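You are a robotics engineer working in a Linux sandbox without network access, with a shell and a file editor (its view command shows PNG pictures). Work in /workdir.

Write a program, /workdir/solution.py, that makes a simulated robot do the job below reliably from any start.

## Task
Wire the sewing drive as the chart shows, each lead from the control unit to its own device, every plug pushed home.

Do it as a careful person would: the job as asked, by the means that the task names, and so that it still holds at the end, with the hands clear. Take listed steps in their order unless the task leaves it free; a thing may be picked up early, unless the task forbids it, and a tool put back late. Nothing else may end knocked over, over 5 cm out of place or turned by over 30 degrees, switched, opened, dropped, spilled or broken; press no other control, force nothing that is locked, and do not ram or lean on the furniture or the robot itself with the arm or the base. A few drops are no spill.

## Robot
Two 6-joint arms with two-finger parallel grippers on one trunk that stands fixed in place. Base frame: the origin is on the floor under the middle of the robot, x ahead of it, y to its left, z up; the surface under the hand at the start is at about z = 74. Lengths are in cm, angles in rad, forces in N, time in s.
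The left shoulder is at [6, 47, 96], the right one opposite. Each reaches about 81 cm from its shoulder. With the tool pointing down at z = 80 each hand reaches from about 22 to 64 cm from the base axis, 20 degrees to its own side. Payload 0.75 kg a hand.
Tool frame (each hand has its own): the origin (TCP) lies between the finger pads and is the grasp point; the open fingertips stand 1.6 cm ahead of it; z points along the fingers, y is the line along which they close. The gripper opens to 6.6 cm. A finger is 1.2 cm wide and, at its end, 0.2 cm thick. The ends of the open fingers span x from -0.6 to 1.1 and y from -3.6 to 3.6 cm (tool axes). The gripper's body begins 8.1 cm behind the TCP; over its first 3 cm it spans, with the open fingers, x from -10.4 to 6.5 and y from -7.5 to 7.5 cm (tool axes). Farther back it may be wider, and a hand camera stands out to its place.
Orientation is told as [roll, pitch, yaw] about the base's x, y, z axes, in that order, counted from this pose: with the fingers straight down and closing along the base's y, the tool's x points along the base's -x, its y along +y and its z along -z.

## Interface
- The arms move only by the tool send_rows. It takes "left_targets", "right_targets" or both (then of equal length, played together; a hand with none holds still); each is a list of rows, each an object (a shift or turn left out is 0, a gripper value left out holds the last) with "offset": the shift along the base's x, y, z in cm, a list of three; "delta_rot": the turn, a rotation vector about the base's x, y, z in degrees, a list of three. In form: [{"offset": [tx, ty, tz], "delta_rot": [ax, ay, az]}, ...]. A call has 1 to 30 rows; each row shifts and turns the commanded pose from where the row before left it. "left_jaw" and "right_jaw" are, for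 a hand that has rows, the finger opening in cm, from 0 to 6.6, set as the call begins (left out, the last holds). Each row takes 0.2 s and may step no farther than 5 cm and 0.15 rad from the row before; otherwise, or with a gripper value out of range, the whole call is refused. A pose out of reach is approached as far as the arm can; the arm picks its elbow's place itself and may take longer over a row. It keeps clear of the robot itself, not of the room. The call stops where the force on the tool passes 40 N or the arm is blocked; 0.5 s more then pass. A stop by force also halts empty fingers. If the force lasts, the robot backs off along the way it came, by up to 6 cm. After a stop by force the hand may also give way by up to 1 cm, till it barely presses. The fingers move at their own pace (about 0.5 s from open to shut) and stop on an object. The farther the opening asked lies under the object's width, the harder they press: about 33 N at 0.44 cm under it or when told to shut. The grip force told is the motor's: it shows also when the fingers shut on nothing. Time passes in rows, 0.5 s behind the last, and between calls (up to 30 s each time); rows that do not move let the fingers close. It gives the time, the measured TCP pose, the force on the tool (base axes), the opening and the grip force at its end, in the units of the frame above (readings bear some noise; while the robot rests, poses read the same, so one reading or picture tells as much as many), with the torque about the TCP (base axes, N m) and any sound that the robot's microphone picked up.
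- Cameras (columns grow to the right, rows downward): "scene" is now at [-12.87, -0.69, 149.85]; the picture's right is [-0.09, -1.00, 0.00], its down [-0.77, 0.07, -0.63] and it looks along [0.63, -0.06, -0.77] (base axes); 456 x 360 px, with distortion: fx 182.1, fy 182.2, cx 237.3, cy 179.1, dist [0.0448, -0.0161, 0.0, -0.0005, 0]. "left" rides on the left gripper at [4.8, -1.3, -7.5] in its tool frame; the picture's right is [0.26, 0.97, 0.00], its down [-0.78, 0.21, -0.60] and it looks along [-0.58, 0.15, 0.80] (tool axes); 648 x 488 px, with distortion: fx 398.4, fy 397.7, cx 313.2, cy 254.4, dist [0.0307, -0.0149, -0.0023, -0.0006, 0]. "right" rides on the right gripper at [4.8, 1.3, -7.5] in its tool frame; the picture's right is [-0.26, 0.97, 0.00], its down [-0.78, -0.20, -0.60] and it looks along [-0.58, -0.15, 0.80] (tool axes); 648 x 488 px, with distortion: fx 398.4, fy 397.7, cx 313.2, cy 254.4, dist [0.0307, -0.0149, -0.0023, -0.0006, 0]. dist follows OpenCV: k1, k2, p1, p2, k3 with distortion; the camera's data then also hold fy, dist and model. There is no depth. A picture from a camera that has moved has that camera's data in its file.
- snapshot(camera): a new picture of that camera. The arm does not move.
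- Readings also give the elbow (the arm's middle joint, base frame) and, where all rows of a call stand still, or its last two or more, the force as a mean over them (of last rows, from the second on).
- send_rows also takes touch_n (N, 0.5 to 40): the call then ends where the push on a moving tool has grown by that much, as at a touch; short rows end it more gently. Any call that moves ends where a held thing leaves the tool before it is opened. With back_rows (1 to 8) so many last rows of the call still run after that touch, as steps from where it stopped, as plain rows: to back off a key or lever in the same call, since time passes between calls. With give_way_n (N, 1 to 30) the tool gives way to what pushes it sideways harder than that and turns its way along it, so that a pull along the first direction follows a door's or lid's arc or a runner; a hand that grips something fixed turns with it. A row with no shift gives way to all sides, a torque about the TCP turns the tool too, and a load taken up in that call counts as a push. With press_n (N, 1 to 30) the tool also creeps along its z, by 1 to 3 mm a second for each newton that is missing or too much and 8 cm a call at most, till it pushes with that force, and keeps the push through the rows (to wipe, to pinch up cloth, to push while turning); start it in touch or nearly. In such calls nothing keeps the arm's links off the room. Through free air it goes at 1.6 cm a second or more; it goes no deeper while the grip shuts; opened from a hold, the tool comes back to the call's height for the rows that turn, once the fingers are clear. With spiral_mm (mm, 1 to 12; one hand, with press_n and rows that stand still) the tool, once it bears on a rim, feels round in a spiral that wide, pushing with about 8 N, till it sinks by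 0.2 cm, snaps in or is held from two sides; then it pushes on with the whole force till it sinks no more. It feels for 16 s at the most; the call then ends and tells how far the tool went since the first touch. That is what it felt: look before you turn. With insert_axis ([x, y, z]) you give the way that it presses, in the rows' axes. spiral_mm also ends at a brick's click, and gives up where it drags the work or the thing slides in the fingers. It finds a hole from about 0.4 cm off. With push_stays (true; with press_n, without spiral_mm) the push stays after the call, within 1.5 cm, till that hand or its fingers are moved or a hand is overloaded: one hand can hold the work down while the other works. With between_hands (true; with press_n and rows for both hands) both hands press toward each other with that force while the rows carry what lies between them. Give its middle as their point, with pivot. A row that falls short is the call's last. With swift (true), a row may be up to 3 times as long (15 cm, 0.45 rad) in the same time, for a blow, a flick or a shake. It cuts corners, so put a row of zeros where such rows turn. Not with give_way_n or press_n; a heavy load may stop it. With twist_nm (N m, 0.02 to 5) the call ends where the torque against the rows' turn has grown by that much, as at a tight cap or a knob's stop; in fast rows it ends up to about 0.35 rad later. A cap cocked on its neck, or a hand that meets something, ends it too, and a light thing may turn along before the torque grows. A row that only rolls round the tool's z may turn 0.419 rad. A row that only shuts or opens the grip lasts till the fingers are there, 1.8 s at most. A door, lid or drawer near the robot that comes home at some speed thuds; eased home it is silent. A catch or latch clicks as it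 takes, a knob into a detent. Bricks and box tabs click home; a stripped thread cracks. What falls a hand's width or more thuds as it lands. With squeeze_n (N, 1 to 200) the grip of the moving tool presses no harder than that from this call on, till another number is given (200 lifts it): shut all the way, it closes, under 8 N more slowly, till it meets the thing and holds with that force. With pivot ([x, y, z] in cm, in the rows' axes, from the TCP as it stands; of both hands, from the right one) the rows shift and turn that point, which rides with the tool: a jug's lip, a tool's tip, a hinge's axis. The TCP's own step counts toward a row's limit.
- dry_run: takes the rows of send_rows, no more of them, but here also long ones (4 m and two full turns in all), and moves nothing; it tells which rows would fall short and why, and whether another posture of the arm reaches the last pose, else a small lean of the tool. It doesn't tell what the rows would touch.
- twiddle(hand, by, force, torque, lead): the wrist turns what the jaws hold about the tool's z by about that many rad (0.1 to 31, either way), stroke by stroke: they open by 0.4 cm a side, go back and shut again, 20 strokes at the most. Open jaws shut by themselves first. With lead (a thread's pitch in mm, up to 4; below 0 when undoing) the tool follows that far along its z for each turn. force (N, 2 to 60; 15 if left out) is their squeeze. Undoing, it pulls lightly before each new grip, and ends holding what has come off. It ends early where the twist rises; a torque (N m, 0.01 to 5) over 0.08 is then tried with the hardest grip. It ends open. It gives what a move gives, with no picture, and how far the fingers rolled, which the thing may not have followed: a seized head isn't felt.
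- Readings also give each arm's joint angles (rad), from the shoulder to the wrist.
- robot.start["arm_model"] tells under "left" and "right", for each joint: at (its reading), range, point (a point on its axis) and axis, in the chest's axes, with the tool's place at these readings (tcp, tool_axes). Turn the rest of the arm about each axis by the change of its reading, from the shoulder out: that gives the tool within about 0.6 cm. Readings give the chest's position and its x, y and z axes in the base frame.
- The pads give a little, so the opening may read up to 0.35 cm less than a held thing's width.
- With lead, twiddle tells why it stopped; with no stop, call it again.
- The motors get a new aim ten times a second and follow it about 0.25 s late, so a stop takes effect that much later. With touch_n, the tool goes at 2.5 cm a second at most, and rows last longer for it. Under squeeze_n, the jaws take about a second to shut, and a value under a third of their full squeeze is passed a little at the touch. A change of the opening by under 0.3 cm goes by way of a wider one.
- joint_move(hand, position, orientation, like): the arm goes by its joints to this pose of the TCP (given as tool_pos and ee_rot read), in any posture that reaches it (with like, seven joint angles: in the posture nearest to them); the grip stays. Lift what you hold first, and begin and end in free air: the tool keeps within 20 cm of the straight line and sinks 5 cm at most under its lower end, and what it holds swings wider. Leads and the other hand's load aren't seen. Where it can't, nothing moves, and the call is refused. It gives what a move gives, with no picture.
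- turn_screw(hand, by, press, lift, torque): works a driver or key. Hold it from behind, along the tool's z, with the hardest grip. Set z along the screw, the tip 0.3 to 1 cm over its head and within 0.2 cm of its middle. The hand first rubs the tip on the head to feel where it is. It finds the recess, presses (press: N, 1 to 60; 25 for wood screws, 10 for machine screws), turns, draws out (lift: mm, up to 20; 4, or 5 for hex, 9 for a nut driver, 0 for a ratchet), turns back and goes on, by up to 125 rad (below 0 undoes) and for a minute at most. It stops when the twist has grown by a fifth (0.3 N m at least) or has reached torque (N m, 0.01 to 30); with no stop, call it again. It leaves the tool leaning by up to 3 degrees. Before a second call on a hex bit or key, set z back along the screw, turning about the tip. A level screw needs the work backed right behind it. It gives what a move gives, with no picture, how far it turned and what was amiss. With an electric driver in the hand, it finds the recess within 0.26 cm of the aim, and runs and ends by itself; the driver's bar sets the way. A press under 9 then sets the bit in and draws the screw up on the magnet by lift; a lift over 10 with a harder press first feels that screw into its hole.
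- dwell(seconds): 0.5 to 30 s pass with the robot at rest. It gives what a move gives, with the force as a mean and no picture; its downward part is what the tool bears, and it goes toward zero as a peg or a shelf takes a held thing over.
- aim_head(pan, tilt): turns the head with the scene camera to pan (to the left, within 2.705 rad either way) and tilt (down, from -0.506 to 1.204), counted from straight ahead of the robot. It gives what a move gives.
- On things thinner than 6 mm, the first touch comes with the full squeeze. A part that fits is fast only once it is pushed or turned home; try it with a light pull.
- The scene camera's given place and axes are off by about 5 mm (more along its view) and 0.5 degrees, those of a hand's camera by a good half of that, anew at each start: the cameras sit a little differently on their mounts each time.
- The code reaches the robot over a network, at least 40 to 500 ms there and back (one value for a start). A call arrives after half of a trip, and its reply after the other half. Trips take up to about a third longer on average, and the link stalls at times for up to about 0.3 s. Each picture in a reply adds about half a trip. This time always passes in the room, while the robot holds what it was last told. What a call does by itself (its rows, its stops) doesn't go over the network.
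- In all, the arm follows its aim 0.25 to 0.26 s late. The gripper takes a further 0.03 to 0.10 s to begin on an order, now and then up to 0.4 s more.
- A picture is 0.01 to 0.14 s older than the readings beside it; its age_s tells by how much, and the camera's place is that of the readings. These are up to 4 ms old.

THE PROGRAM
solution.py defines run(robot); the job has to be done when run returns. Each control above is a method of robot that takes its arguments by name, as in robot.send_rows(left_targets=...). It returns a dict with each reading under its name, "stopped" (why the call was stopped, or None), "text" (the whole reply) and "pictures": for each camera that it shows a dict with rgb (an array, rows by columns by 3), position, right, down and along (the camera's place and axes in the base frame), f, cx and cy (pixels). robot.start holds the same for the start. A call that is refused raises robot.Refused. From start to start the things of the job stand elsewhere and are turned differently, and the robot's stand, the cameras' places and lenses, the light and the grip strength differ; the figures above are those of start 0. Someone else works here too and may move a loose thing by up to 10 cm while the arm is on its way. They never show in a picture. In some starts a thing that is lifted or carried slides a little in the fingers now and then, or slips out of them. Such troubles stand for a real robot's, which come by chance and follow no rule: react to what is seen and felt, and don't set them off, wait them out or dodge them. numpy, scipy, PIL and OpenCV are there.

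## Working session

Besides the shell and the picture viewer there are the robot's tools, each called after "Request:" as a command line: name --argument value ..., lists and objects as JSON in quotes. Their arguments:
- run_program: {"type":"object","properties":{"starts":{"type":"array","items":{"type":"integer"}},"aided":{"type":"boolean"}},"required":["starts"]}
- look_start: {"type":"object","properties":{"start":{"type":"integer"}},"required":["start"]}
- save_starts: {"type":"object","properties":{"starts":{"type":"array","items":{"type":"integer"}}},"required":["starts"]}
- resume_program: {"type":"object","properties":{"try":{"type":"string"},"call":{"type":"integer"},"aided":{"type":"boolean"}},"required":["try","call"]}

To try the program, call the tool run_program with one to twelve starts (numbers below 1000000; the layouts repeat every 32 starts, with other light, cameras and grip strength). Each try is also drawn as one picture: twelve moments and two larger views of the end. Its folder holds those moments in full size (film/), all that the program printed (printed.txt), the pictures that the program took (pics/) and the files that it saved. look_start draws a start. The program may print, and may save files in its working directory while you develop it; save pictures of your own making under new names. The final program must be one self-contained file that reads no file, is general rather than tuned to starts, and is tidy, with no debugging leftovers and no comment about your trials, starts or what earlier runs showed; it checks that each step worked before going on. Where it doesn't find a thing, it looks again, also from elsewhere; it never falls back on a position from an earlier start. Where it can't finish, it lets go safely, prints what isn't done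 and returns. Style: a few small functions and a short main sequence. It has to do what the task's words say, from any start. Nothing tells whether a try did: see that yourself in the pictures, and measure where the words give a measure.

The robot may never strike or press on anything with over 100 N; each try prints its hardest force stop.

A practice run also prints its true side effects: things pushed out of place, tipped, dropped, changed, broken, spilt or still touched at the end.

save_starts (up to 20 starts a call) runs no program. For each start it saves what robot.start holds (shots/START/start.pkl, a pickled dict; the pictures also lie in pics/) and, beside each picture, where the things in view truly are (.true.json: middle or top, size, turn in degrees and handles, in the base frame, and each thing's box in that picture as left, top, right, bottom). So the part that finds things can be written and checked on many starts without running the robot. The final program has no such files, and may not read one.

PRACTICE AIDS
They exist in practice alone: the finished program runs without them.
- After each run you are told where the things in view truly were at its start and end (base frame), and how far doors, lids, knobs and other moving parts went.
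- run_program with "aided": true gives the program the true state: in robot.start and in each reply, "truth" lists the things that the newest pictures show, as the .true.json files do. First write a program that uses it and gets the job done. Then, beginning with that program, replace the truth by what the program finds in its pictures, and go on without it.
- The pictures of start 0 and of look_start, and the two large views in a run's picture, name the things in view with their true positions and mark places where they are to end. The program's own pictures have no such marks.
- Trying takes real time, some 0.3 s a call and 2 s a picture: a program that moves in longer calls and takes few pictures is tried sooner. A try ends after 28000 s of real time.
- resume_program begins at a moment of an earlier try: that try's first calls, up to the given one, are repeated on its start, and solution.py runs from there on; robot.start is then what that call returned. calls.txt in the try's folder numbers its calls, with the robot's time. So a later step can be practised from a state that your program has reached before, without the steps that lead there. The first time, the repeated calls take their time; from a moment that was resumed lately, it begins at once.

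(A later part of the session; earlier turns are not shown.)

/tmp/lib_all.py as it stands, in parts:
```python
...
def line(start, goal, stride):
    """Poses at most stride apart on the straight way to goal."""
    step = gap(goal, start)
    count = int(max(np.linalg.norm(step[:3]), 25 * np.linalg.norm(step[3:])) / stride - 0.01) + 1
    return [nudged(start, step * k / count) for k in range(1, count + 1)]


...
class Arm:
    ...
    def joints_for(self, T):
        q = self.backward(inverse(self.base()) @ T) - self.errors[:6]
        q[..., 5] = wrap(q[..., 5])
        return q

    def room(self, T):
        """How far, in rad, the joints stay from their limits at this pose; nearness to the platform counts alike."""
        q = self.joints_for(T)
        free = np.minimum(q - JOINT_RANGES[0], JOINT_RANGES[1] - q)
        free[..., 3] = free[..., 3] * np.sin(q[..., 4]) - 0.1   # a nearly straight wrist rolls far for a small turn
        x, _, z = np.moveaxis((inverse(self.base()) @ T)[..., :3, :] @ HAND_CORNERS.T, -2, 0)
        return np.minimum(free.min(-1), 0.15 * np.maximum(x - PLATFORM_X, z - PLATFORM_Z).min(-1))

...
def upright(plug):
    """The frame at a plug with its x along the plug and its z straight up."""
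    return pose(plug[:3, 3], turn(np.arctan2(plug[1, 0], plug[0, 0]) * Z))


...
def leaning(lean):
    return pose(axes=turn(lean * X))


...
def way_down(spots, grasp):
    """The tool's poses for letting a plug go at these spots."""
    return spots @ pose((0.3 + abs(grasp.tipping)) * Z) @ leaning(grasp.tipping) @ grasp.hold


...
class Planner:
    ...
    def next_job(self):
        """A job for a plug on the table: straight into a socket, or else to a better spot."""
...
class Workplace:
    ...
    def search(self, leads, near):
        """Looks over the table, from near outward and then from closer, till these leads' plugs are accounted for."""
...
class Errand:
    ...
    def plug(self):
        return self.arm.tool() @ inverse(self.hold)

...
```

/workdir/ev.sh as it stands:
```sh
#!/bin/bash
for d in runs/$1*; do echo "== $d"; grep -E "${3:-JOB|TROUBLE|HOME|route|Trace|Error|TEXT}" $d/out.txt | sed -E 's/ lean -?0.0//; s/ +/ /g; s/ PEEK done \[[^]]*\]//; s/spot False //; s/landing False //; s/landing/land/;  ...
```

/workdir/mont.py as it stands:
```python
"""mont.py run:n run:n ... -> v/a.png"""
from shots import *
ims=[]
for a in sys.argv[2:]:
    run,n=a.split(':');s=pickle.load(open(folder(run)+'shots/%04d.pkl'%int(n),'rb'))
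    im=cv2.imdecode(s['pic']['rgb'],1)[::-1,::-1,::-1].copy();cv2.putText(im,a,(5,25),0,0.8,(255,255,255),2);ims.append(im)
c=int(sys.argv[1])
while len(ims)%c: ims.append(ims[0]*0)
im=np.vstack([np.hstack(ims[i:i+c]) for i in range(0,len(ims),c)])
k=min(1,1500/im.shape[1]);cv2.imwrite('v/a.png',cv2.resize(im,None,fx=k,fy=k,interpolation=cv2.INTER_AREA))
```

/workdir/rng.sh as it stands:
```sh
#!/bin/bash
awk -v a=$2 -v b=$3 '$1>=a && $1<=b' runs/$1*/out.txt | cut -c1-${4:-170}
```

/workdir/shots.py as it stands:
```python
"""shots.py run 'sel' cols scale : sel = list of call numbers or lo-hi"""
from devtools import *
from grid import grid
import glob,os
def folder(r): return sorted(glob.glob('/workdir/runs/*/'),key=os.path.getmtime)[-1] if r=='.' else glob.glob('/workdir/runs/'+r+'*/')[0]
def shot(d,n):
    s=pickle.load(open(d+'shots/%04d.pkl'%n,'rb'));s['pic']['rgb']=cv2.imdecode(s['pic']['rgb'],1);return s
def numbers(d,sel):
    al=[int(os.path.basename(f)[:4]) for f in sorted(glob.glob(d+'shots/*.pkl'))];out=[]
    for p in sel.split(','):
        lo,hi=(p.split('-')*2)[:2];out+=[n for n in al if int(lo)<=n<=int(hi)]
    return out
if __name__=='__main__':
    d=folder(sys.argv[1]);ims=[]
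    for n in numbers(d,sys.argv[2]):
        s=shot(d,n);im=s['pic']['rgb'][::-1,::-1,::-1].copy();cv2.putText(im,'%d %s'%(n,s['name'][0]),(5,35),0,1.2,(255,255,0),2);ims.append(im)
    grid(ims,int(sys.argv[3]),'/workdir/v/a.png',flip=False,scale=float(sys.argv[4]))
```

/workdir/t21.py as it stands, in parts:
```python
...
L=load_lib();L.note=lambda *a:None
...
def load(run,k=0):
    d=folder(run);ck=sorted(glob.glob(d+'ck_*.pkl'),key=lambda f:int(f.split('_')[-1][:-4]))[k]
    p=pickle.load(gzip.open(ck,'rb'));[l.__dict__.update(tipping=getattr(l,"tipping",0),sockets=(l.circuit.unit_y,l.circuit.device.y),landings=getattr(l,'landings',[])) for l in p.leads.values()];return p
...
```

View /workdir/v/a.png

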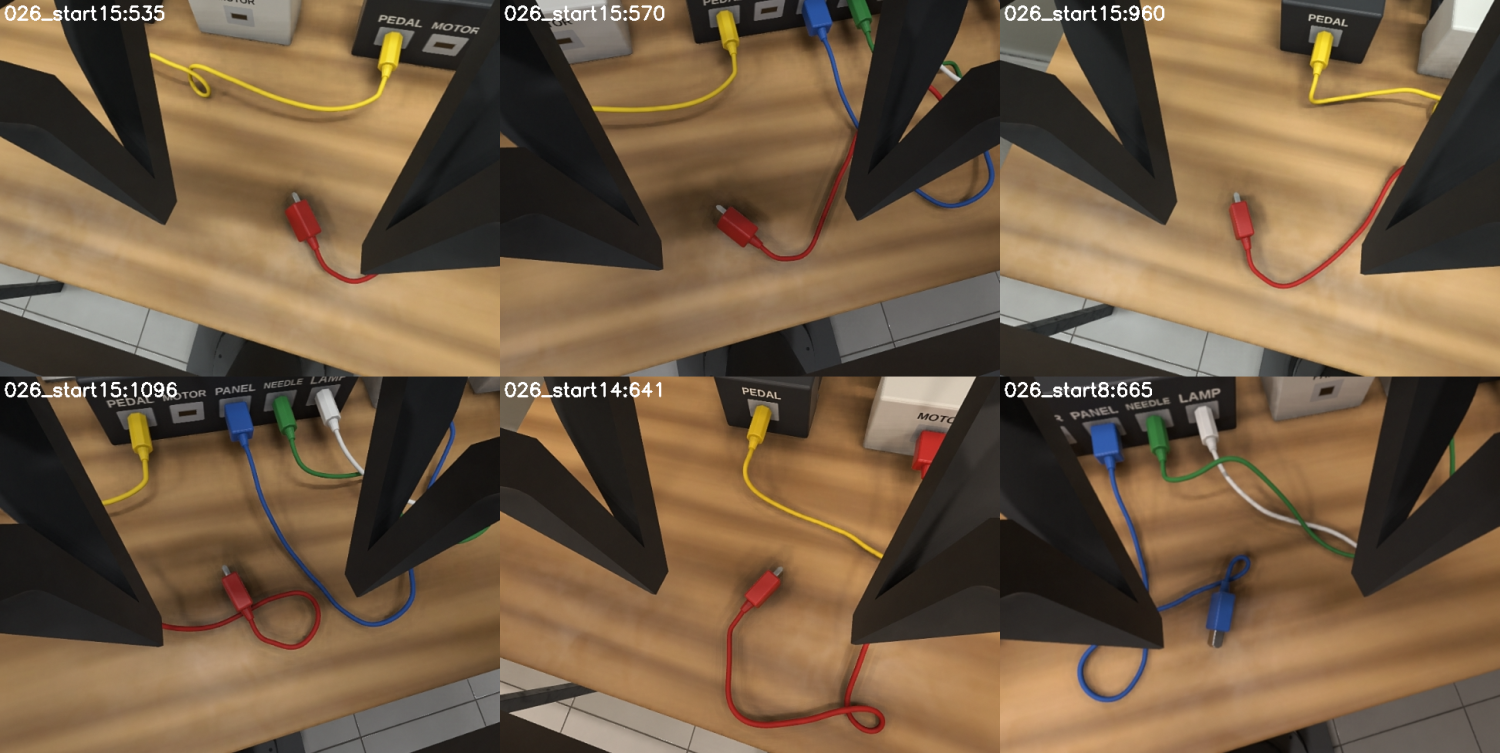

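```bash
cd /workdir; cat > t43.py <<'EOF'
import glob,re,numpy as np
rows=[]
for d in sorted(glob.glob('runs/02[2-6]_start*')):
    jobs=[]
    for l in open(d+'/out.txt'):
        if ' JOB ' in l:
            w=l.split();f=re.search(r'from \(([-\d.]+) ([-\d.]+)',l);s=re.search(r'spot \(([-\d.]+) ([-\d.]+)',l)
            jobs.append(dict(n=w[0],c=w[3][0],at=np.array(f.groups(),float),spot=s and np.array(s.groups(),float),back=' back ' in l,tip=' tip ' in l,along=w[8],roll=None))
        if 'hover fit' in l and jobs:
            m=re.search(r'roll (-?\d+)',l);jobs[-1]['roll']=m and m.group(1)
        m=re.search('PEEK (up|on)',l)
        if m:
            ps=re.findall(jobs[-1]['c']+r'\(([-\d.]+) ([-\d.]+) ([-\d.]+) y(-?\d+) t(\d+)\)',l)
            ps.sort(key=lambda p:-float(p[2]))
            if len(ps)==2: jobs[-1][m.group(1)]=(int(ps[0][4]),int(ps[1][4]))
    for a,b in zip(jobs,jobs[1:]):
        if a['spot'] is not None and 'up' in a and a['c']==b['c']:
            same=np.linalg.norm(a['spot']-b['at'])<12
            rows.append((a['up'][0],'%s:%s %s%s%s %s held %s/%s ->%s d%.0f roll %s hang %s'%(d[5:],a['n'],a['c'],'B'*a['back'],'T'*a['tip'],a['along'],a['up'][0],a.get('on',[0])[0],'same' if same else 'OTHER',np.linalg.norm(a['spot']-b['at']),b['roll'],b.get('up',[0,0])[1])))
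for r in sorted(rows):
    if ' r' in r[1][:22] or ' b' in r[1][:22] or 'OTHER' in r[1]: print(r[1])
EOF
python t43.py
```

```text
026_start2:545 bBT -0.10 held 30/90 ->same d1 roll -13 hang 25
026_start8:385 gB -0.10 held 65/97 ->OTHER d29 roll 0 hang 17
022_start9:488 r -2.35 held 71/85 ->same d0 roll None hang 6
026_start14:527 rB -0.10 held 73/90 ->same d0 roll -48 hang 0
022_start12:429 r -2.35 held 74/77 ->same d2 roll None hang 6
026_start0:490 r -0.10 held 85/82 ->same d1 roll 0 hang 13
022_start7:39 b -0.10 held 88/99 ->same d0 roll None hang 20
024_start7:39 b -0.10 held 89/114 ->same d0 roll 0 hang 27
025_start7:39 b -0.10 held 89/114 ->same d0 roll 0 hang 24
026_start15:882 rT -0.10 held 89/124 ->same d3 roll 0 hang 36
026_start15:481 r -2.35 held 94/93 ->same d1 roll -56 hang 0
026_start6:384 r -0.10 held 95/106 ->same d0 roll 0 hang 6
022_start3:464 r -0.10 held 99/115 ->same d1 roll None hang 1
026_start10:518 r -0.10 held 105/156 ->same d0 roll 0 hang 11
022_start3:46 b -0.10 held 107/90 ->same d2 roll None hang 10
026_start15:1328 rT -0.55 held 119/93 ->OTHER d20 roll 0 hang 28
026_start6:499 g -0.10 held 120/92 ->OTHER d14 roll 0 hang 5
025_start3:48 b -0.10 held 121/133 ->same d3 roll 19 hang 0
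026_start6:128 b -0.10 held 121/134 ->same d1 roll 0 hang 13
022_start11:166 r -0.10 held 122/119 ->same d1 roll None hang 2
022_start7:462 r -0.10 held 123/92 ->same d1 roll None hang 5
024_start3:52 b -0.10 held 123/137 ->same d3 roll 11 hang 3
022_start12:214 b -0.10 held 131/116 ->same d1 roll None hang 8
026_start10:116 b -0.10 held 133/147 ->same d11 roll 2 hang 3
022_start5:220 r -0.10 held 134/134 ->same d0 roll None hang 57
026_start14:113 b -0.10 held 135/105 ->same d11 roll -2 hang 7
026_start2:519 b -2.35 held 135/90 ->same d3 roll -88 hang 9
022_start9:35 b -0.10 held 136/105 ->same d1 roll None hang 1
026_start8:253 r -0.10 held 136/135 ->same d1 roll 1 hang 6
026_start10:141 b -0.10 held 144/133 ->same d7 roll 0 hang 7
024_start5:39 b -0.10 held 147/137 ->same d1 roll 0 hang 8
022_start5:117 b -0.10 held 148/122 ->same d0 roll None hang 2
022_start8:1035 r -0.10 held 148/104 ->OTHER d14 roll None hang 19
025_start5:39 b -0.10 held 150/140 ->same d0 roll -89 hang 3
022_start12:459 r -0.10 held 157/112 ->OTHER d21 roll None hang 16
026_start13:114 r -0.10 held 158/99 ->same d1 roll 0 hang 4
025_start5:64 b -0.10 held 160/100 ->OTHER d12 roll 0 hang 16
026_start0:118 b -0.10 held 160/115 ->same d0 roll -1 hang 16
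025_start5:94 b -0.10 held 165/136 ->same d1 roll 0 hang 10
026_start13:537 b -0.10 held 174/125 ->OTHER d29 roll 0 hang 13
```

```bash
cd /workdir; python mont.py 2 026_start15:1200 026_start15:1220 026_start15:1235 026_start15:1247; ./rng.sh 026_start15 1214 1226 160; cat src/b_rig.py | sed -n 1,102p | grep -nE "HAND|FINGER|FIXTURES|BODY_END|BOOT|SHAPES|Shape" 
```

```text
1214   push 7.76 [-0.38  0.03 -0.01 -0.23 -0.09  0.22] [-18.   -9.8   4.4] None False
1215   push 8.07 [-0.37  0.03 -0.02 -0.23 -0.09  0.22] [-23.6 -15.9   3.9] None False
1216   push 10.32 [ 0.04 -0.   -0.05 -0.3  -0.66  0.73] [-25.2 -14.6   3.2] None True
1220    look right True (-2.9 4.2 8.9 yaw -179) jump [-0.01  0.01 -0.01  0.02  0.04  0.01] rt 3285
1220 home fit red 4.20 0.78 [-0.05  0.03  0.06  0.92 -0.37 -0.23] vs truth [0.   0.03 0.06] pitch -0.4 yaw -0.2
1221 HOME red 4.20 PEEK done [ 1.  2. -7.] r(-1.6 22.5 3.2 y1 t90) r(-1.6 4.2 3.2 y0 t90)
1222    TEXT heard: pop
1223    look right True (-12.6 -37.1 14.0 yaw 179) jump [ 0.04 -0.01 -0.05  0.11 -0.   -0.  ] rt 3294
1223 home fit white -39.50 0.65 [ 0.12 -0.07 -0.13 -8.28 -0.06  2.  ] vs truth [-0.25  0.08 -0.22] pitch -1.9 yaw -0.0
1225    look right True (-8.1 -28.8 13.9 yaw -179) jump [-0.   -0.02 -0.02  0.05  0.06  0.04] rt 3297
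1225 home fit green -30.50 0.91 [ 0.09 -0.01 -0.07  4.77 -1.06  0.12] vs truth [ 1.91  0.01 -0.07] pitch -1.1 yaw -0.1
72:FINGER = [
89:HAND = np.concatenate([block((-2.5, -7.5, -11), (3, 7.5, -8.1)), block((3, -3, -12), (7, 3, -7)),
91:HAND_CORNERS = np.c_[HAND, np.ones(len(HAND))][ConvexHull(HAND).vertices]
92:FINGER_POINTS = np.concatenate([s * FINGER[0][:4] + (1 - s) * FINGER[0][[4, 6, 5, 7]] for s in np.linspace(0.2, 0.8, 4)]
93:                               + FINGER)
96:FIXTURES = [((x, b.y - b.half_width, z), (BOX_DEPTH + 0.5, b.y + b.half_width, b.height + 0.1))
```

View /workdir/v/a.png

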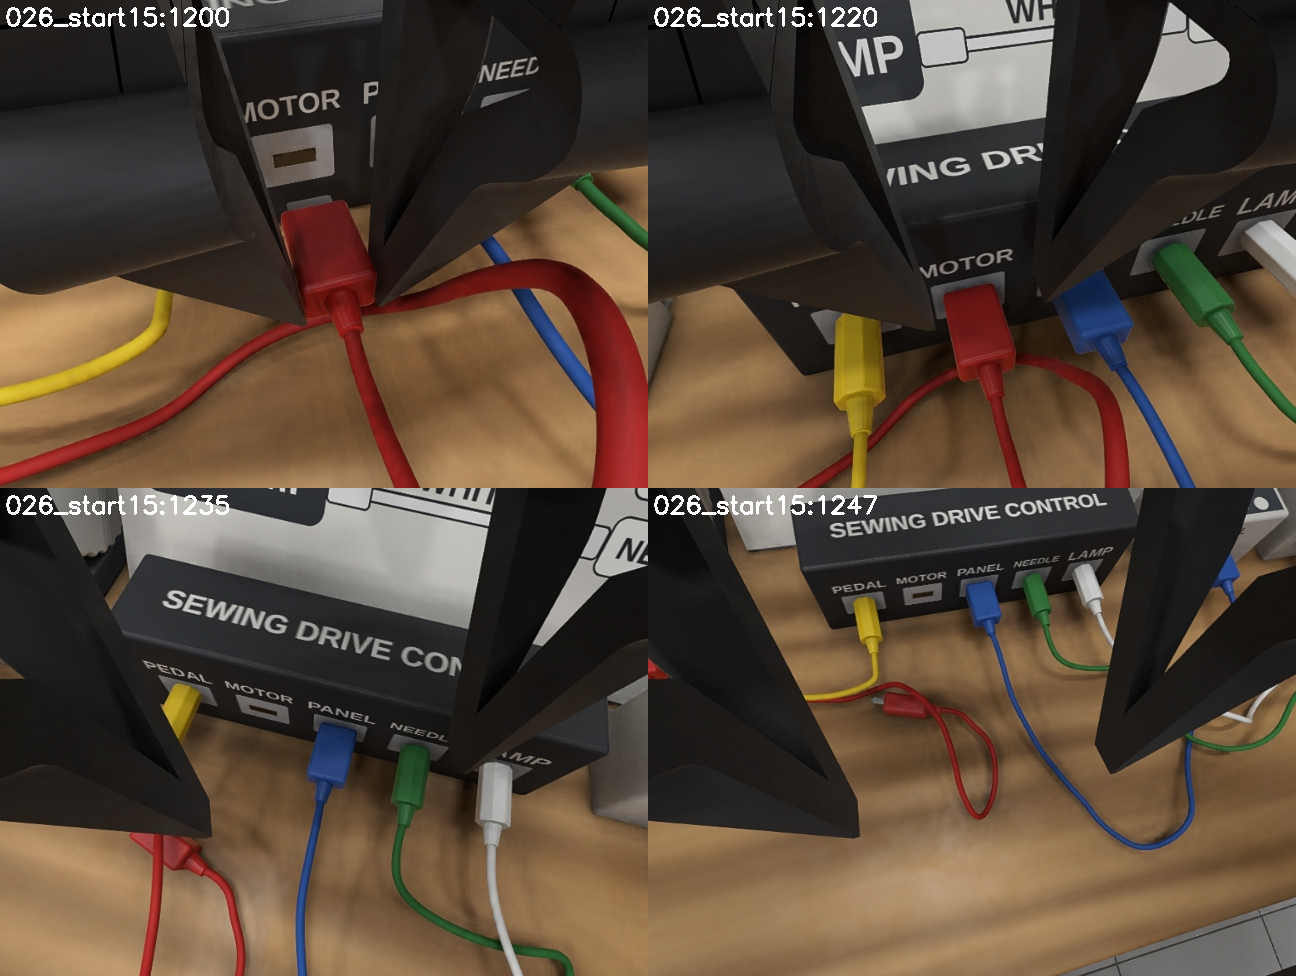

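```bash
cd /workdir; ./rng.sh 026_start15 511 529 200 | cut -c1-230| grep -v plugs; echo; ./rng.sh 026_start8 665 682 230 | grep -v plugs; echo; ./rng.sh 026_start8 507 543 200 | grep -v plugs | grep -v " look " ; echo;  ./rng.sh 026_start15 109 124 200 | grep -v plugs | cut -c1-150
```

```text
511    look right True (-13.8 5.3 16.3 yaw 179) jump [ 0.03  0.07 -0.   -0.08  0.07 -0.23] rt 1343
511 CHECKPOINT cpu 116
511 JOB right red cost 15.1 grasp 3.1 -0.10 pitch 10  lean 0.4 tip 0.8  from (-11.3 7.1 1.2 yaw -54) roll -56 spot (-11.3 7.1 0.8 yaw -54) landing False to None
513    look right False (-12.3 6.4 5.1 yaw 119) jump [ 0.01  0.   -0.01  0.02 -0.1   0.04] rt 1350
513 hover fit 0.96 [-0.04  0.02  0.05 -0.3   0.03  0.3 ] roll -56 vs truth [-0.13  0.05  0.07] pitch 0.4 yaw -0.3
513       ends 1.00 0.34 1.00
517 down [-0.06  0.2   0.    0.12 -0.01  0.35]
518 width 1.33
518 put down (-11.3 7.1 0.8 yaw -54)
520    TEXT right hand out of reach, approached as far as the arm can: row 12 (row 12: joint 6 at its end (1 is at the shoulder); short by 1.0 cm and 0.017 rad)
520 TROUBLE the right arm fell short: out of reach
521 put down (-18.0 12.9 0.7 yaw 59)
529    look left True (-20.1 14.5 16.2 yaw -178) jump [-0.03  0.01  0.03  0.04  0.02  0.04] rt 1396
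529 CHECKPOINT cpu 119

665    look right True (-18.0 -8.1 17.8 yaw -179) jump [ 0.03 -0.02 -0.    0.05 -0.04 -0.01] rt 1560
665 CHECKPOINT cpu 156
665 JOB right blue cost 6.8 grasp 3.2 -0.55 pitch 20  lean -0.3 tip -0.8  from (-17.3 -6.0 1.2 yaw 157) roll 62 spot (-17.3 -6.0 0.8 yaw 157) landing False to None
668    look right False (-16.7 -7.4 5.3 yaw -16) jump [ 0.03 -0.   -0.02  0.18 -0.15  0.02] rt 1568
668 hover fit 0.88 [ 0.02  0.04 -0.2   1.31  5.34  2.05] roll 63 vs truth [ 0.02  0.01 -0.19] pitch -5.6 yaw 2.3
668       ends 1.00 0.31 1.00
672 down [ 0.03 -0.05 -0.06 -0.04  0.14  0.12]
673 width 1.30
673 put down (-17.3 -6.0 0.8 yaw 157)
675    TEXT right hand out of reach, approached as far as the arm can: row 19 (row 19: joint 6 at its end (1 is at the shoulder); short by 1.0 cm and 0.017 rad)
675 TROUBLE the right arm fell short: out of reach
676 put down (-18.0 -8.5 0.7 yaw 180)

507 JOB left blue cost 35.1 grasp 11.3 -0.95 pitch 28  lean 0.0  crossed from (-6.4 12.2 0.7 yaw -90)  spot False landing (-17.0 24.0 0.7 yaw 108) to 0.00
509 hover fit 0.81 [ 0.03 -0.16 -0.09  0.07 -0.63  0.06] roll 0 vs truth [ 0.06  0.03 -0.09] pitch 0.1 yaw 0.1
509       ends 1.00 0.46 1.00
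513 down [-0.2  -0.03 -0.05  0.12  0.16 -0.21]
514 width 1.94
515 hoist ['(-10.1 13.6 50.6 yaw 108) pitch 50', '(-19.3 30.8 48.9 yaw 108) pitch 19', '(-8.4 -1.9 28.5 yaw 108) pitch 35'] [0.33 0.29 0.36]
516    TEXT stopped in row 13 (left hand): the force on the tool passed its limit at 40 N (the readings are from after the stop); the commanded pose is now the measured one
516 TROUBLE the left arm fell short: stopped in row 13 (left hand): the force on the tool passed its limit at 40 N (the readings are from after the stop); the commanded pose is now the measured one
517 put down (-16.5 8.5 0.7 yaw -120)
543 CHECKPOINT cpu 145
543 JOB left blue cost 24.6 grasp 1.3 -0.10 pitch 35  lean 0.0   from (-16.3 9.0 0.7 yaw -120)  spot False landing (-17.0 32.0 0.7 yaw 104) to 0.00

109    look right True (-18.2 6.6 18.2 yaw -179) jump [ 0.02  0.03 -0.01  0.1   0.02  0.  ] rt 265
109 CHECKPOINT cpu 23
109 JOB left yellow cost 0.3 grasp 0.1 -0.10 pitch 20  lean 0.0   from (-17.5 3.3 0.8 yaw -90)  spot False landing False to 37.00
112    look left False (-18.1 4.7 2.7 yaw 90) jump [-0.04  0.09 -0.16  0.18  0.12  0.08] rt 276
112 hover fit 0.93 [-0.1  -0.03 -0.01 -0.9   0.23 -0.77] roll 0 vs truth [ 0.04 -0.07  0.04] pitch -0.9 yaw 3.2
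112       ends 1.00 0.42 1.00
116 down [-0.04 -0.29  0.25 -0.52 -0.01 -0.08]
117 width 1.37
117 put down (-16.5 3.3 0.8 yaw -90)
124    look right True (-18.3 5.1 16.6 yaw 179) jump [ 0.04  0.04  0.03  0.07 -0.02 -0.04] rt 299
124 CHECKPOINT cpu 25
124 JOB left yellow cost 0.3 grasp 0.1 -0.10 pitch 20  lean 0.0   from (-17.5 3.5 0.8 yaw -100)  spot False landing False to 37.00
```

```bash
cd /workdir; cat src/ce_plugs.py
```

```text
# ---------------------------------------------------------------- plugs

COLOURS = ("yellow", "red", "green", "blue", "white")
# A plug's frame lies in the middle of its body, x toward its tip.
BODY_END = 1.5
Shape = namedtuple("Shape", "half_width half_height tip round body")
Plug = namedtuple("Plug", "colour pose score")


def rod(*rings, sides=8):
    """Corners of a body along x; each ring is its place and its half width across the flats."""
    angles = (np.arange(sides) + 0.5) * 2 * np.pi / sides
    return np.array([(x, r * np.cos(a), r * np.sin(a)) for x, flats in rings
                     for r in [flats / np.cos(np.pi / sides)] for a in angles])


def rounded_block(half, radius):
    corners = np.array(list(product((-1, 1), repeat=3))) * (np.array(half) - radius)
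    bulges = radius * unit(np.array([d for d in product((-1.0, 0.0, 1.0), repeat=3) if any(d)]))
    points = (corners[:, None] + bulges).reshape(-1, 3)
    return points[ConvexHull(points).vertices]


ROUND_BODY = rod((-1.49, 0.7), (-1.45, 0.74), (1.45, 0.74), (1.49, 0.7))
FLAT_BODY = rounded_block((1.495, 0.993, 0.7), 0.2)
BOOT = rod((-BODY_END, 0.425), (-2.47, 0.285), sides=16)
SHAPES = {"jack": Shape(0.75, 0.75, 3.0, True, ROUND_BODY), "barrel": Shape(0.75, 0.75, 0.95, True, ROUND_BODY),
          "flat": Shape(1.0, 0.7, 0.9, False, FLAT_BODY), "square": Shape(1.0, 0.7, 1.3, False, FLAT_BODY)}

CELL = 0.15
TABLE_CORNER = np.array([TABLE_EDGE_X - 6, -75.0])
TABLE_GRID = np.dstack([*np.meshgrid(np.arange(TABLE_CORNER[0], 6, CELL), np.arange(TABLE_CORNER[1], 75, CELL),
                                     indexing="ij")])
TABLE_GRID = np.dstack([TABLE_GRID, np.full(TABLE_GRID.shape[:2], 0.6)])


def wood_colour(view):
    """The table's colour in this picture, or None where too little of it shows."""
    grid = TABLE_GRID[::6, ::6]
    pixels, shown = view.project(grid)
    colours = view.sample(view.rgb, pixels)[shown & (grid[..., 0] < -1)].astype(float)
    red, green, blue = colours.T
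    colours = colours[(red > 1.1 * green) & (red < 1.6 * green) & (blue > 0.4 * green) & (blue < 0.85 * green)]
    return np.median(colours, axis=0) if len(colours) > 100 else None


def colour_shares(rgb, wood):
    """How surely each pixel has each lead's colour, judged against the table's colour."""
    red, green, blue = np.moveaxis((cv2.GaussianBlur(rgb.astype(np.float32), (0, 0), 0.8) + 3) / np.float32(wood + 3), -1, 0)
    u, v = np.log(red / green), np.log(blue / green)
    lit = ramp(np.maximum(np.maximum(red, green), 0.7 * blue), 0.22, 0.32)
    return {"yellow": lit * ramp(-v, 0.22, 0.42) * ramp(np.abs(u + 0.04), 0.3, 0.2),
            "red": lit * ramp(u, 0.16, 0.34),
            "green": lit * ramp(-u - 0.66 * v, 0.18, 0.34) * ramp(-u, 0.2, 0.35),
            "blue": lit * ramp(v, 0.52, 0.66),
            "white": ramp(v, 0.17, 0.28) * ramp(v, 0.62, 0.52) * ramp(np.abs(u + 0.66 * v), 0.2, 0.12)
            * ramp(blue, 0.9, 1.2)}


def shadow(corners, eye):
    """The outline that a convex body covers on the table's grid, seen from eye."""
    flat = eye[:2] + (corners[:, :2] - eye[:2]) * (eye[2] - TABLE_GRID[0, 0, 2]) / (eye[2] - corners[:, 2:])
    return cv2.convexHull(flat.astype(np.float32))[:, 0]


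def plug_template(shape, lying, eye, half=26):
    """Weights round a plug that lies like this: positive on it, negative next to it."""
    def mask(corners):
        image = np.zeros((2 * half + 1, 2 * half + 1), np.uint8)
        outline_ = (shadow(apply(lying, corners), eye) - lying[:2, 3]) / CELL + half
        return cv2.fillConvexPoly(image, np.round(16 * outline_[:, ::-1]).astype(np.int32), 1, shift=4)
    body, boot = mask(shape.body * 0.95), mask(BOOT * [1, 0.8, 0.8])
    cable = mask(rod((-2.4, 0.3), (-3.4, 0.6)))
    ring = cv2.dilate(body | boot, cv2.getStructuringElement(cv2.MORPH_ELLIPSE, (7, 7)))
    weights = np.where(body, 1, np.where(boot, 2, -1.0 * ring * (1 - cable))).astype(np.float32)
    return weights / np.abs(weights).sum()


def match_plug(signal, cell, shape, eye, reach=10, half=26):
    """The best way for a plug to lie near this cell of the table's grid, and its score."""
    patch = cv2.getRectSubPix(signal, (2 * (reach + half) + 1,) * 2, (float(cell[1]), float(cell[0])))
    postures = [(0, shape.half_height, 0)] + ([] if shape.round else [(np.pi / 2, shape.half_width, 0.06)])
    best = (-1, None)
    for (roll, height, doubt), yaw in product(postures, np.arange(36) * np.pi / 18):
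        lying = pose(TABLE_GRID[cell] * [1, 1, 0] + height * Z, turn(yaw * Z) @ turn(roll * X))
        scores = cv2.matchTemplate(patch, plug_template(shape, lying, eye, half), cv2.TM_CCORR) - doubt
        if scores.max() > best[0]:
            off = CELL * (np.array(np.unravel_index(scores.argmax(), scores.shape)) - reach)
            best = (scores.max(), shifted(lying, (*off, 0)))
    return best


def detect_plugs(share, known, colour, shape, eye):
    """Plugs in one colour's share of the table's grid."""
    signal = ((2 * share - 1) * known).astype(np.float32)
    thickness = cv2.distanceTransform(cv2.morphologyEx((signal > 0).astype(np.uint8), cv2.MORPH_CLOSE, np.ones((2, 2))),
                                      cv2.DIST_L2, 5) * CELL
    thickness[thickness > 2] = 0
    plugs = []
    for _ in range(6):
        cell = np.unravel_index(thickness.argmax(), thickness.shape)
        if thickness[cell] < 0.5:
            break
        score, lying = match_plug(signal, cell, shape, eye)
        cv2.circle(thickness, (int(cell[1]), int(cell[0])), 7, 0, -1)
        if score > 0.45 and all(np.linalg.norm(lying[:3, 3] - p.pose[:3, 3]) > 1.3 for p in plugs):
            plugs.append(Plug(colour, lying, score))
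            covered = np.round((shadow(apply(lying, shape.body), eye) - TABLE_CORNER) / CELL).astype(np.int32)[:, ::-1]
            cv2.fillConvexPoly(thickness, covered, 0)
            cv2.fillConvexPoly(signal, covered, 0)
    return plugs


def silhouette(corners, eye):
    """Edge points round a convex body as seen from eye."""
    ahead = unit(corners.mean(0) - eye)
    across = unit(np.cross(ahead, np.eye(3)[np.abs(ahead).argmin()]))
    rays = corners - eye
    flat = np.c_[rays @ across, rays @ np.cross(ahead, across)] / (rays @ ahead)[:, None]
    rim = corners[cv2.convexHull(np.float32(1000 * flat), returnPoints=False)[:, 0]]
    sides = np.roll(rim, 1, axis=0) - rim
    counts = (np.linalg.norm(sides, axis=1) / 0.1).astype(int)
    side = np.repeat(np.arange(len(rim)), counts)
    share = (np.arange(len(side)) - (np.cumsum(counts) - counts)[side] + 0.5) / counts[side]
    places = rim[side] + share[:, None] * sides[side]
    return np.c_[places, unit(sides[side]), unit(corners.mean(0) - places), np.full(len(side), 0.01)]


def behind(planes, points, eye):
    """Whether the ray from eye to each point meets the convex body with these faces."""
    start, speed = planes[:, :3] @ eye + planes[:, 3], (points - eye) @ planes[:, :3].T
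    meets = -start / np.where(np.abs(speed) < 1e-9, 1e-9, speed)
    return np.where(speed < 0, meets, 0).max(1) < np.minimum(np.where(speed >= 0, meets, 9).min(1), 0.995)


def plug_edges(view, shape, camera):
    """A plug's outline in its own frame, less what the fingers hide."""
    eye = camera[:3, 3]
    body, boot = silhouette(shape.body, eye), silhouette(BOOT, eye)
    body = body[~behind(BOOT_FACES, eye + 2 * (body[:, :3] - eye), eye)]
    boot = boot[~behind(ConvexHull(1.05 * shape.body).equations, eye + 2 * (boot[:, :3] - eye), eye) & (np.abs(boot[:, 3]) > 0.5)]
    edges = np.r_[body, boot]
    in_tool = view.mount @ inverse(camera)
    for side, faces in product((1, -1), FINGER_FACES):
        points = apply(in_tool, np.r_[[eye], edges[:, :3]]) * [1, side, 1] - (view.opening / 2 + 0.08) * Y
        edges = edges[~behind(faces, points[1:], points[0])]
    return edges


BOOT_FACES = ConvexHull(rod((-BODY_END, 0.5), (-4, 0.4))).equations
FINGER_FACES = [ConvexHull(part).equations for part in FINGER]


def fit_plug(view, colour, shape, expected, spread, tries=((0,) * 6,)):
    """The plug's pose on the bench from its outline, with the share of that outline that was seen.

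    spread tells how far the pose may be off and tries where else to start, both in the plug's axes.
    """
    inward = slopes_of(cv2.GaussianBlur(view.shares[colour], (0, 0), 2))
    contrast = np.sqrt((slopes_of(cv2.GaussianBlur(view.rgb.astype(np.float32), (0, 0), 0.9)) ** 2).sum((2, 3)))
    steepness = np.hypot(inward[..., 0], inward[..., 1])
    slopes = np.dstack([inward * (contrast * ramp(steepness, 0.03, 0.08) / (steepness + 1e-6))[..., None], view.slopes[..., 2]])
    camera = inverse(expected) @ view.camera
    lever = np.eye(6)
    lever[:3, 3:] = np.cross(np.eye(3), camera[:3, 3]).T
    stiffness = np.linalg.inv(lever @ np.diag(np.square(spread)) @ lever.T)
    bare = copy(view)
    bare.hidden = np.zeros_like(view.hidden)
    pixel = view.f / np.linalg.norm(camera[:3, 3])
    gates = [max(1.2, pixel * g) for g in (0.3, 0.2, 0.14, 0.1, 0.06, 0.04, 0.03, 0.03)]
    fits = [fit_edges(bare, inverse(nudged(np.eye(4), np.array(start, float))) @ camera, lambda c: plug_edges(view, shape, c),
                      slopes, camera, stiffness, gates) for start in tries]
    camera, _, match = max(fits, key=lambda fit: fit[2].sum() * fit[2].mean())
    return Plug(colour, view.camera @ inverse(camera), match.mean())


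def is_reversed(view, plug):
    """Whether the lead's colour goes on beyond the end taken for the tip rather than the one taken for the boot."""
    beyond = np.linspace(2.0, 2.9, 10)[:, None] * X
    pixels, shown = view.project(apply(plug.pose, [-beyond, beyond]))
    boot, tip = view.sample(view.shares[plug.colour], pixels).mean(1)
    note('      ends', boot, tip, shown[0].mean())
    return shown[0].mean() > 0.7 and tip > boot + 0.6
```

```bash
cd /workdir; sed -n 1,30p t21.py; grep -n "def apart" -A4 src/a_base.py; grep -n "def line" -A8 src/a_base.py; grep -n "def tool_pose" -A6 src/*.py | cut -d- -f2-; python - <<'EOF'
import pickle,glob
s=pickle.load(open(glob.glob('/workdir/shots/*/start.pkl')[0],'rb'))
print(s['arm_model']['right']['range'])
EOF
```

```text
from shots import *
import gzip
L=load_lib();L.note=lambda *a:None
brief=lambda T:'(%.1f %.1f y%d)'%(*T[:2,3],np.degrees(np.arctan2(T[1,0],T[0,0])))
def load(run,k=0):
    d=folder(run);ck=sorted(glob.glob(d+'ck_*.pkl'),key=lambda f:int(f.split('_')[-1][:-4]))[k]
    p=pickle.load(gzip.open(ck,'rb'));[l.__dict__.update(tipping=getattr(l,"tipping",0),sockets=(l.circuit.unit_y,l.circuit.device.y),landings=getattr(l,'landings',[])) for l in p.leads.values()];return p
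def draw(p,c,pts):
    cv2.polylines(p.table.cables[c].view(np.uint8),[L.cells_of(np.array(pts))],False,1,3)
if __name__=='__main__':
  for run in sys.argv[1:]:
    p=load(run);print(run,"base",p.arms[0].base()[:3,3])
    for k in range(18):
        t=time.time();j=p.planner.next_job()
        if j is L.NO_JOB: print('none',p.undone());break
        g=j.grasp;lead=p.leads[g.plug.colour]
        print('  %.0fs'%(time.time()-t),g.arm.name[0],g.plug.colour,'%.1f g%.1f'%(j.cost,g.cost),'a%.1f p%d'%(g.along,np.degrees(g.pitch)),brief(g.plug.pose),*(['spot',brief(j.spot)] if j.spot is not None else ['to',j.socket]),*(['land',brief(j.landing)] if j.landing is not None else []))
        p.table.forget(g.plug);p.table.cables[g.plug.colour][:]=False;p.planner.in_hand=lead
        if j.socket is not None: lead.home.add(j.socket)
        if j.landing is not None: p.table.lose(lead);p.table.plugs.append(L.Plug(lead.colour,j.landing,1.0));lead.landings.append(j.landing)
        if j.spot is not None: p.table.plugs.append(L.Plug(lead.colour,j.spot,1.0))
        if not lead.empty_sockets():
            h=np.ptp(lead.sockets)/2;dp=np.sqrt(2*(42/np.pi)**2-h*h);a=np.linspace(0,np.pi,30)
            draw(p,lead.colour,np.c_[-4-dp*np.sin(a),np.mean(lead.sockets)+h*np.cos(a)])
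82:def apart(A, B):
83-    return np.linalg.norm(A[:3, 3] - B[:3, 3])
84-
85-
86-def tool_pose(place, yaw=0.0, pitch=0.0, roll=0.0):
75:def line(start, goal, stride):
76-    """Poses at most stride apart on the straight way to goal."""
77-    step = gap(goal, start)
78-    count = int(max(np.linalg.norm(step[:3]), 25 * np.linalg.norm(step[3:])) / stride - 0.01) + 1
79-    return [nudged(start, step * k / count) for k in range(1, count + 1)]
80-
81-
82-def apart(A, B):
83-    return np.linalg.norm(A[:3, 3] - B[:3, 3])
src/a_base.py:86:def tool_pose(place, yaw=0.0, pitch=0.0, roll=0.0):
87-    """Fingers down, then leant sideways by roll and ahead by pitch, then turned by yaw."""
88-    return pose(place, turn(yaw * Z) @ turn(roll * X) @ turn(-pitch * Y) @ DOWN)
89-
90-
[[-3.05433, 3.05433], [-1.81514, 1.22173], [0.0, 0.0], [0.03491, 3.10669], [-3.05433, 3.05433], [-1.8326, 2.19911], [-3.05433, 3.05433]]
```

```bash
cd /workdir; cat > t44.py <<'EOF'
from t21 import *
for run,n in (('026_start15',511),('026_start8',665),('026_start15',1266)):
    p=pickle.load(gzip.open(folder(run)+'ck_%d.pkl'%n,'rb'))
    j=p.planner.next_job();g=j.grasp;a=g.arm
    A=L.upright(g.plug.pose)@L.leaning(g.lean)@g.hold;B=L.way_down(j.spot,g)
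    print(run,a.name,g.lean,g.tipping,a.errors[:6]);print(a.joints_for(np.array([A]+L.line(A,B,3))),a.room(A),a.room(B))
EOF
python t44.py
```

```text
026_start15 right 0.39131062248386445 0.8 [ 0.   -0.01  0.01 -0.01 -0.02 -0.01]
[[ 1.07  0.67  1.41 -0.56  0.63  2.5 ]
 [ 1.09  0.69  1.5  -0.78  0.54  2.75]
 [ 1.11  0.7   1.57 -1.07  0.49  3.06]
 [ 1.13  0.71  1.63 -1.4   0.49 -2.87]
 [ 1.15  0.7   1.69 -1.69  0.54 -2.55]] 0.43268829066230646 0.21343237821155583
026_start8 right -0.2769016467867919 -0.8 [-0.01  0.    0.01  0.04 -0.01 -0.05]
[[ 0.83  0.56  1.2   0.53  0.89 -2.29]
 [ 0.81  0.6   1.3   0.66  0.78 -2.45]
 [ 0.8   0.62  1.39  0.84  0.69 -2.67]
 [ 0.78  0.64  1.47  1.06  0.64 -2.92]
 [ 0.77  0.64  1.54  1.31  0.62  3.08]
 [ 0.75  0.64  1.59  1.55  0.65  2.81]] 0.45816540673391515 0.23480644126436534
026_start15 right 0.0 0.8 [ 0.   -0.01  0.01 -0.01 -0.02 -0.01]
[[ 0.87  0.91  1.86 -0.28  0.59  1.48]
 [ 0.87  0.93  1.93 -0.36  0.48  1.65]
 [ 0.88  0.96  1.99 -0.52  0.38  1.89]
 [ 0.89  0.97  2.06 -0.8   0.29  2.26]
 [ 0.9   0.98  2.11 -1.26  0.26  2.82]
 [ 0.92  0.98  2.16 -1.73  0.29 -2.89]
 [ 0.95  0.97  2.21 -2.02  0.38 -2.49]
 [ 0.97  0.95  2.24 -2.17  0.48 -2.23]
 [ 1.01  0.92  2.27 -2.23  0.6  -2.04]
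 [ 1.04  0.89  2.29 -2.25  0.72 -1.89]] 0.38677031279156643 0.1501350409486532
```

```bash
cd /workdir; grep -E "^ *(515|516|517|518)\b" runs/026_start8/calls.txt | cut -c1-400; ./rng.sh 026_start8 517 543 120 | grep -E "look|home" | cut -c1-75; python mont.py 2 026_start8:509 026_start8:507 2>&1 | tail -1; ls runs/026_start8/
```

```text
515 908.4 s send_rows
516 911.5 s send_rows
517 912.2 s send_rows
518 915.3 s send_rows
523    look left True (-18.0 5.9 17.8 yaw -179) jump [ 0.01  0.03 -0.   -0.
525    look left False (-13.9 7.4 21.4 yaw -179) jump [ 0.02  0.01  0.   -0
527    look left False (-14.4 21.1 22.0 yaw 179) jump [-0.01  0.03 -0.   -0
530    look right True (-15.2 -13.5 20.3 yaw 179) jump [ 0.04 -0.04  0.01  
533    look left True (-15.0 38.5 20.4 yaw 179) jump [ 0.   -0.   -0.05 -0.
536    look right True (-15.3 -27.8 20.2 yaw 179) jump [ 0.07 -0.02 -0.02  
538    look right False (-14.5 -45.0 21.4 yaw -179) jump [ 0.02 -0.03  0.02
541    look left False (-19.8 11.2 12.2 yaw -144) jump [-0.03  0.01 -0.01 -
543    look left False (-7.0 14.2 12.5 yaw 177) jump [ 0.02  0.   -0.02  0.
calls.txt
ck_120.pkl
ck_157.pkl
ck_209.pkl
ck_250.pkl
ck_274.pkl
ck_324.pkl
ck_356.pkl
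ck_382.pkl
ck_39.pkl
ck_408.pkl
ck_461.pkl
ck_502.pkl
ck_543.pkl
ck_625.pkl
ck_644.pkl
ck_659.pkl
ck_665.pkl
ck_684.pkl
ck_87.pkl
film
film.png
out.txt
peeks
pics
printed.txt
shots
solution.py
```

View /workdir/v/a.png

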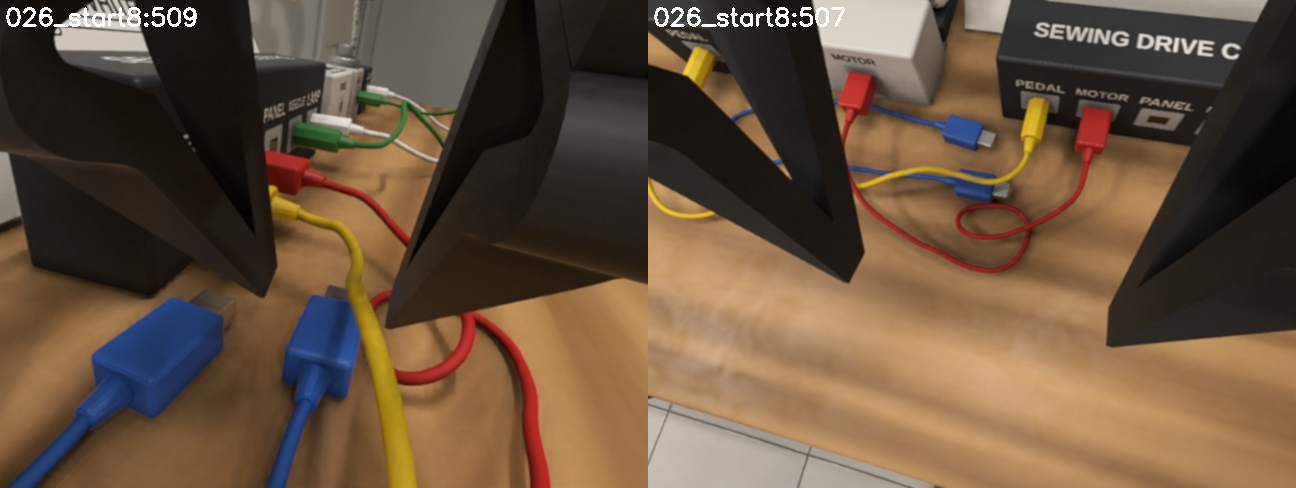

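```bash
cd /workdir; cat t42.py; grep -m3 "plugs" runs/026_start8/out.txt | sed "s/ 0.[78] yaw//g; s/'//g" | cut -c1-420; python t42.py 026_start8 blue 2>&1 | cut -c1-200 | head -30
```

```text
from t21 import *
p=load(sys.argv[1]);P=p.planner;lead=p.leads[sys.argv[2]];P.known={}
print(p.arms[0].base()[:3,3],[(q.colour[0],brief(q.pose)) for q in p.table.plugs])
for a in p.arms:
    for y in lead.sockets:
        c,l=P.landing_on_the_way(a,lead,y);print(a.name,y,'socket',[round(float(P.socket_cost(a,lead,y,-.55,pt)),1) for pt in L.PITCHES[2:]],'land %.1f'%c,l is not None and brief(l))
for plug in p.table.loose(lead):
    gs=P.grasps(plug,0);j=P.staging_job(gs,L.NO_JOB);print(brief(plug.pose),'staging',j.cost,j.spot is not None and (j.grasp.cost,brief(j.spot),brief(j.landing),P.landing_behind(j.grasp,j.spot)[0],P.onward_cost(lead,j.spot[None],lead.sockets,True),P.crowd_cost(j.spot[None],lead.shape,lead,.4)))
39    plugs [(y, (-6.4 -20.7 -60), 0.81), (y, (-9.6 -22.8 -60), 0.79), (r, (-10.5 -9.6 80), 0.83), (r, (-14.1 -9.3 80), 0.79), (b, (-6.4 12.0 -90), 0.89), (b, (-2.2 14.1 -100), 0.8), (g, (-13.3 43.8 100), 0.88), (g, (-10.0 48.0 109), 0.82), (w, (-20.2 14.1 109), 0.83), (w, (-24.0 13.2 109), 0.83)]
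87    plugs [(y, (-6.4 -20.7 -60), 0.81), (y, (-9.6 -22.8 -60), 0.79), (r, (-10.5 -9.6 80), 0.83), (r, (-14.1 -9.3 80), 0.79), (b, (-6.4 12.0 -90), 0.89), (b, (-2.2 14.1 -100), 0.8), (g, (-13.3 43.8 100), 0.88), (g, (-10.0 48.0 109), 0.82), (w, (-20.7 -37.2 -80), 0.88)]
124    plugs [(y, (-9.3 -23.1 -50), 0.85), (y, (-6.3 -20.7 -60), 0.84), (r, (-14.1 -9.3 80), 0.83), (r, (-10.5 -9.7 90), 0.69), (b, (-6.4 12.0 -90), 0.89), (b, (-2.2 14.1 -100), 0.8), (g, (-13.3 43.8 100), 0.88), (g, (-10.0 48.0 109), 0.82)]
[-51.93  -3.01 -74.25] [('y', '(-6.4 -20.7 y-60)'), ('y', '(-9.6 -22.8 y-60)'), ('r', '(-10.5 -9.6 y80)'), ('r', '(-14.1 -9.3 y80)'), ('b', '(-6.4 12.0 y-90)'), ('b', '(-2.2 14.1 y-100)'), ('g', '(-13
left 0.0 socket [inf, inf, 4.0, 2.5, 1.7, 1.6] land 21.5 (-17.0 26.0 y107)
left -20.0 socket [inf, inf, inf, inf, inf, inf] land 2.5 (-12.0 12.0 y66)
right 0.0 socket [inf, inf, inf, inf, inf, inf] land 1.7 (-10.0 -32.0 y-91)
right -20.0 socket [0.6, 0.0, 0.3, 1.1, 1.3, 1.3] land 21.5 (-14.5 -48.0 y-72)
(-6.4 12.0 y-90) staging 30.483793680557298 (np.float64(0.07640122440170119), '(-12.0 -1.0 y29)', '(-14.5 22.0 y96)', np.float64(1.4075843468900098), array([22.22]), array([0.06], dtype=float32))
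(-2.2 14.1 y-100) staging 32.1809591201339 (np.float64(1.6582006122008508), '(-12.0 -1.0 y29)', '(-14.5 22.0 y96)', np.float64(1.4075843468900098), array([22.22]), array([0.06], dtype=float32))
```

```bash
cd /workdir; for s in 2 13 0 6 10; do grep -E "JOB|hold fit|TROUBLE|down \[|hover fit" runs/026_start$s/out.txt | sed -E 's/ +/ /g; s/spot False //; s/landing.*to/to/; s/vs truth/T/; s/cost [0-9.]+ grasp [0-9.]+//' | grep -B5 -A1 -E "awkward|not seen|squarely|no longer|slipped" | cut -c1-135 | sed "s/^/$s: /"; done
```

```text
2: 45 down [ 0.03 0.24 -0.02 0.21 0.04 0. ]
2: 61 JOB right white  -0.10 pitch 28 lean 0.0 from (-21.4 7.1 0.8 yaw 100) to -39.50
2: 64 hover fit 0.66 [-0.4 1.18 -0.63 -1.65 1.79 4.35] roll 0 T [ 1.29 -0.23 -0.58] pitch 1.2 yaw 0.4
2: 68 down [-0.02 0.1 0.02 0.17 -0.13 0.24]
2: 78 hold fit False 0.69 [-0.87 0. -0.07 -0.01 -3.27 0.19] T [ 0.32 -0.12 -0.11] pitch -3.8 yaw 2.7 1.35
2: 78 TROUBLE the white plug sits too awkwardly in the fingers
2: 87 JOB right white  -0.10 pitch 20 lean 0.0 from (-14.1 -41.1 0.8 yaw -50) to -8.40
2: --
2: 312 hold fit True 0.90 [-0. -0. -0.01 0.02 0.15 0.03] T [-0.09 -0.03 0.05] pitch 1.1 yaw 0.1 1.87
2: 332 JOB left red  -0.55 pitch 10 lean 0.0 crossed from (-12.4 12.6 0.7 yaw -50) to 4.20
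2: 334 hover fit 0.75 [-0.45 0.64 -0.05 1.09 -1.2 -2.91] roll 1 T [-0.13 -0. -0.05] pitch 0.1 yaw -0.1
2: 338 down [-0.2 0.17 -0.1 0.3 0.27 -0.36]
2: 343 hold fit True 0.80 [ -0.15 0.03 0.31 0.24 -14.8 -1.1 ] T [-0.08 0.02 -0.05] pitch 0.5 yaw -0.7 1.92
2: 343 TROUBLE the red plug sits too awkwardly in the fingers
2: 351 JOB left red  -0.10 pitch 20 lean 0.0 from (-13.5 6.0 0.7 yaw -80) to 4.20
13: 610 hover fit 0.90 [ 0.01 0.33 0.88 12.39 -31.83 -1.8 ] roll 30 T [0.34 0.04 0.03] pitch 0.7 yaw -9.4
13: 610 TROUBLE replan rolled
13: 612 JOB right blue  -0.95 pitch -14 back lean 0.3 crossed from (-11.8 -26.5 1.4 yaw -97) roll 30 spot (-9.0 -17.0 0.7 yaw -59) to None
13: 614 hover fit 0.85 [ 0.02 -0.05 -0.05 -1.42 2.06 -0.03] roll 28 T [ 0.24 0. -0.15] pitch -1.0 yaw -8.9
13: 618 down [-0.02 -0.06 0.03 -0.13 0.13 0.03]
13: 619 TROUBLE the fingers did not close squarely on the blue plug alone
13: 625 JOB right blue  -0.10 pitch 10 lean 0.0 from (-10.5 -25.9 0.7 yaw -69) to -20.00
13: 627 hover fit 0.67 [ -0.14 0.23 0.59 -24.23 -11.91 -3.16] roll 3 T [ 0.41 -0.07 0.08] pitch -9.9 yaw -4.3
13: 631 down [ 0.23 0.11 0.11 0.47 -0.34 0.08]
13: 634 hold fit True 0.79 [ 0.15 -0.03 -0.01 -0.57 -16.03 0.61] T [ 0.32 -0.04 -0.02] pitch -0.5 yaw -1.6 1.95
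13: 634 TROUBLE the blue plug sits too awkwardly in the fingers
13: 641 JOB right blue  -0.10 pitch 10 lean 0.0 from (-9.0 -18.4 0.7 yaw -60) to -20.00
0: 339 down [-0.17 0.15 -0.06 -0.1 0.14 -0.02]
0: 359 JOB right green  -0.10 pitch 35 lean 0.0 crossed from (-16.3 14.9 0.8 yaw 130) to -30.50
0: 361 hover fit 0.85 [-0.12 0.38 -0.46 4.18 0.87 -0.04] roll 0 T [ 1.61 -0. -0.41] pitch -3.8 yaw 12.8
0: 365 down [ 0.02 0.23 0.26 0.64 -0.72 0.14]
0: 376 hold fit False 0.89 [-0.32 -0. -0.24 -0.26 0.55 0.24] T [ 0.12 -0.12 -0.02] pitch 4.1 yaw 4.7 1.36
0: 376 TROUBLE the green plug sits too awkwardly in the fingers
0: 387 JOB right green  -0.10 pitch 10 lean 0.0 from (-19.0 -6.4 0.8 yaw 90) to -30.50
```

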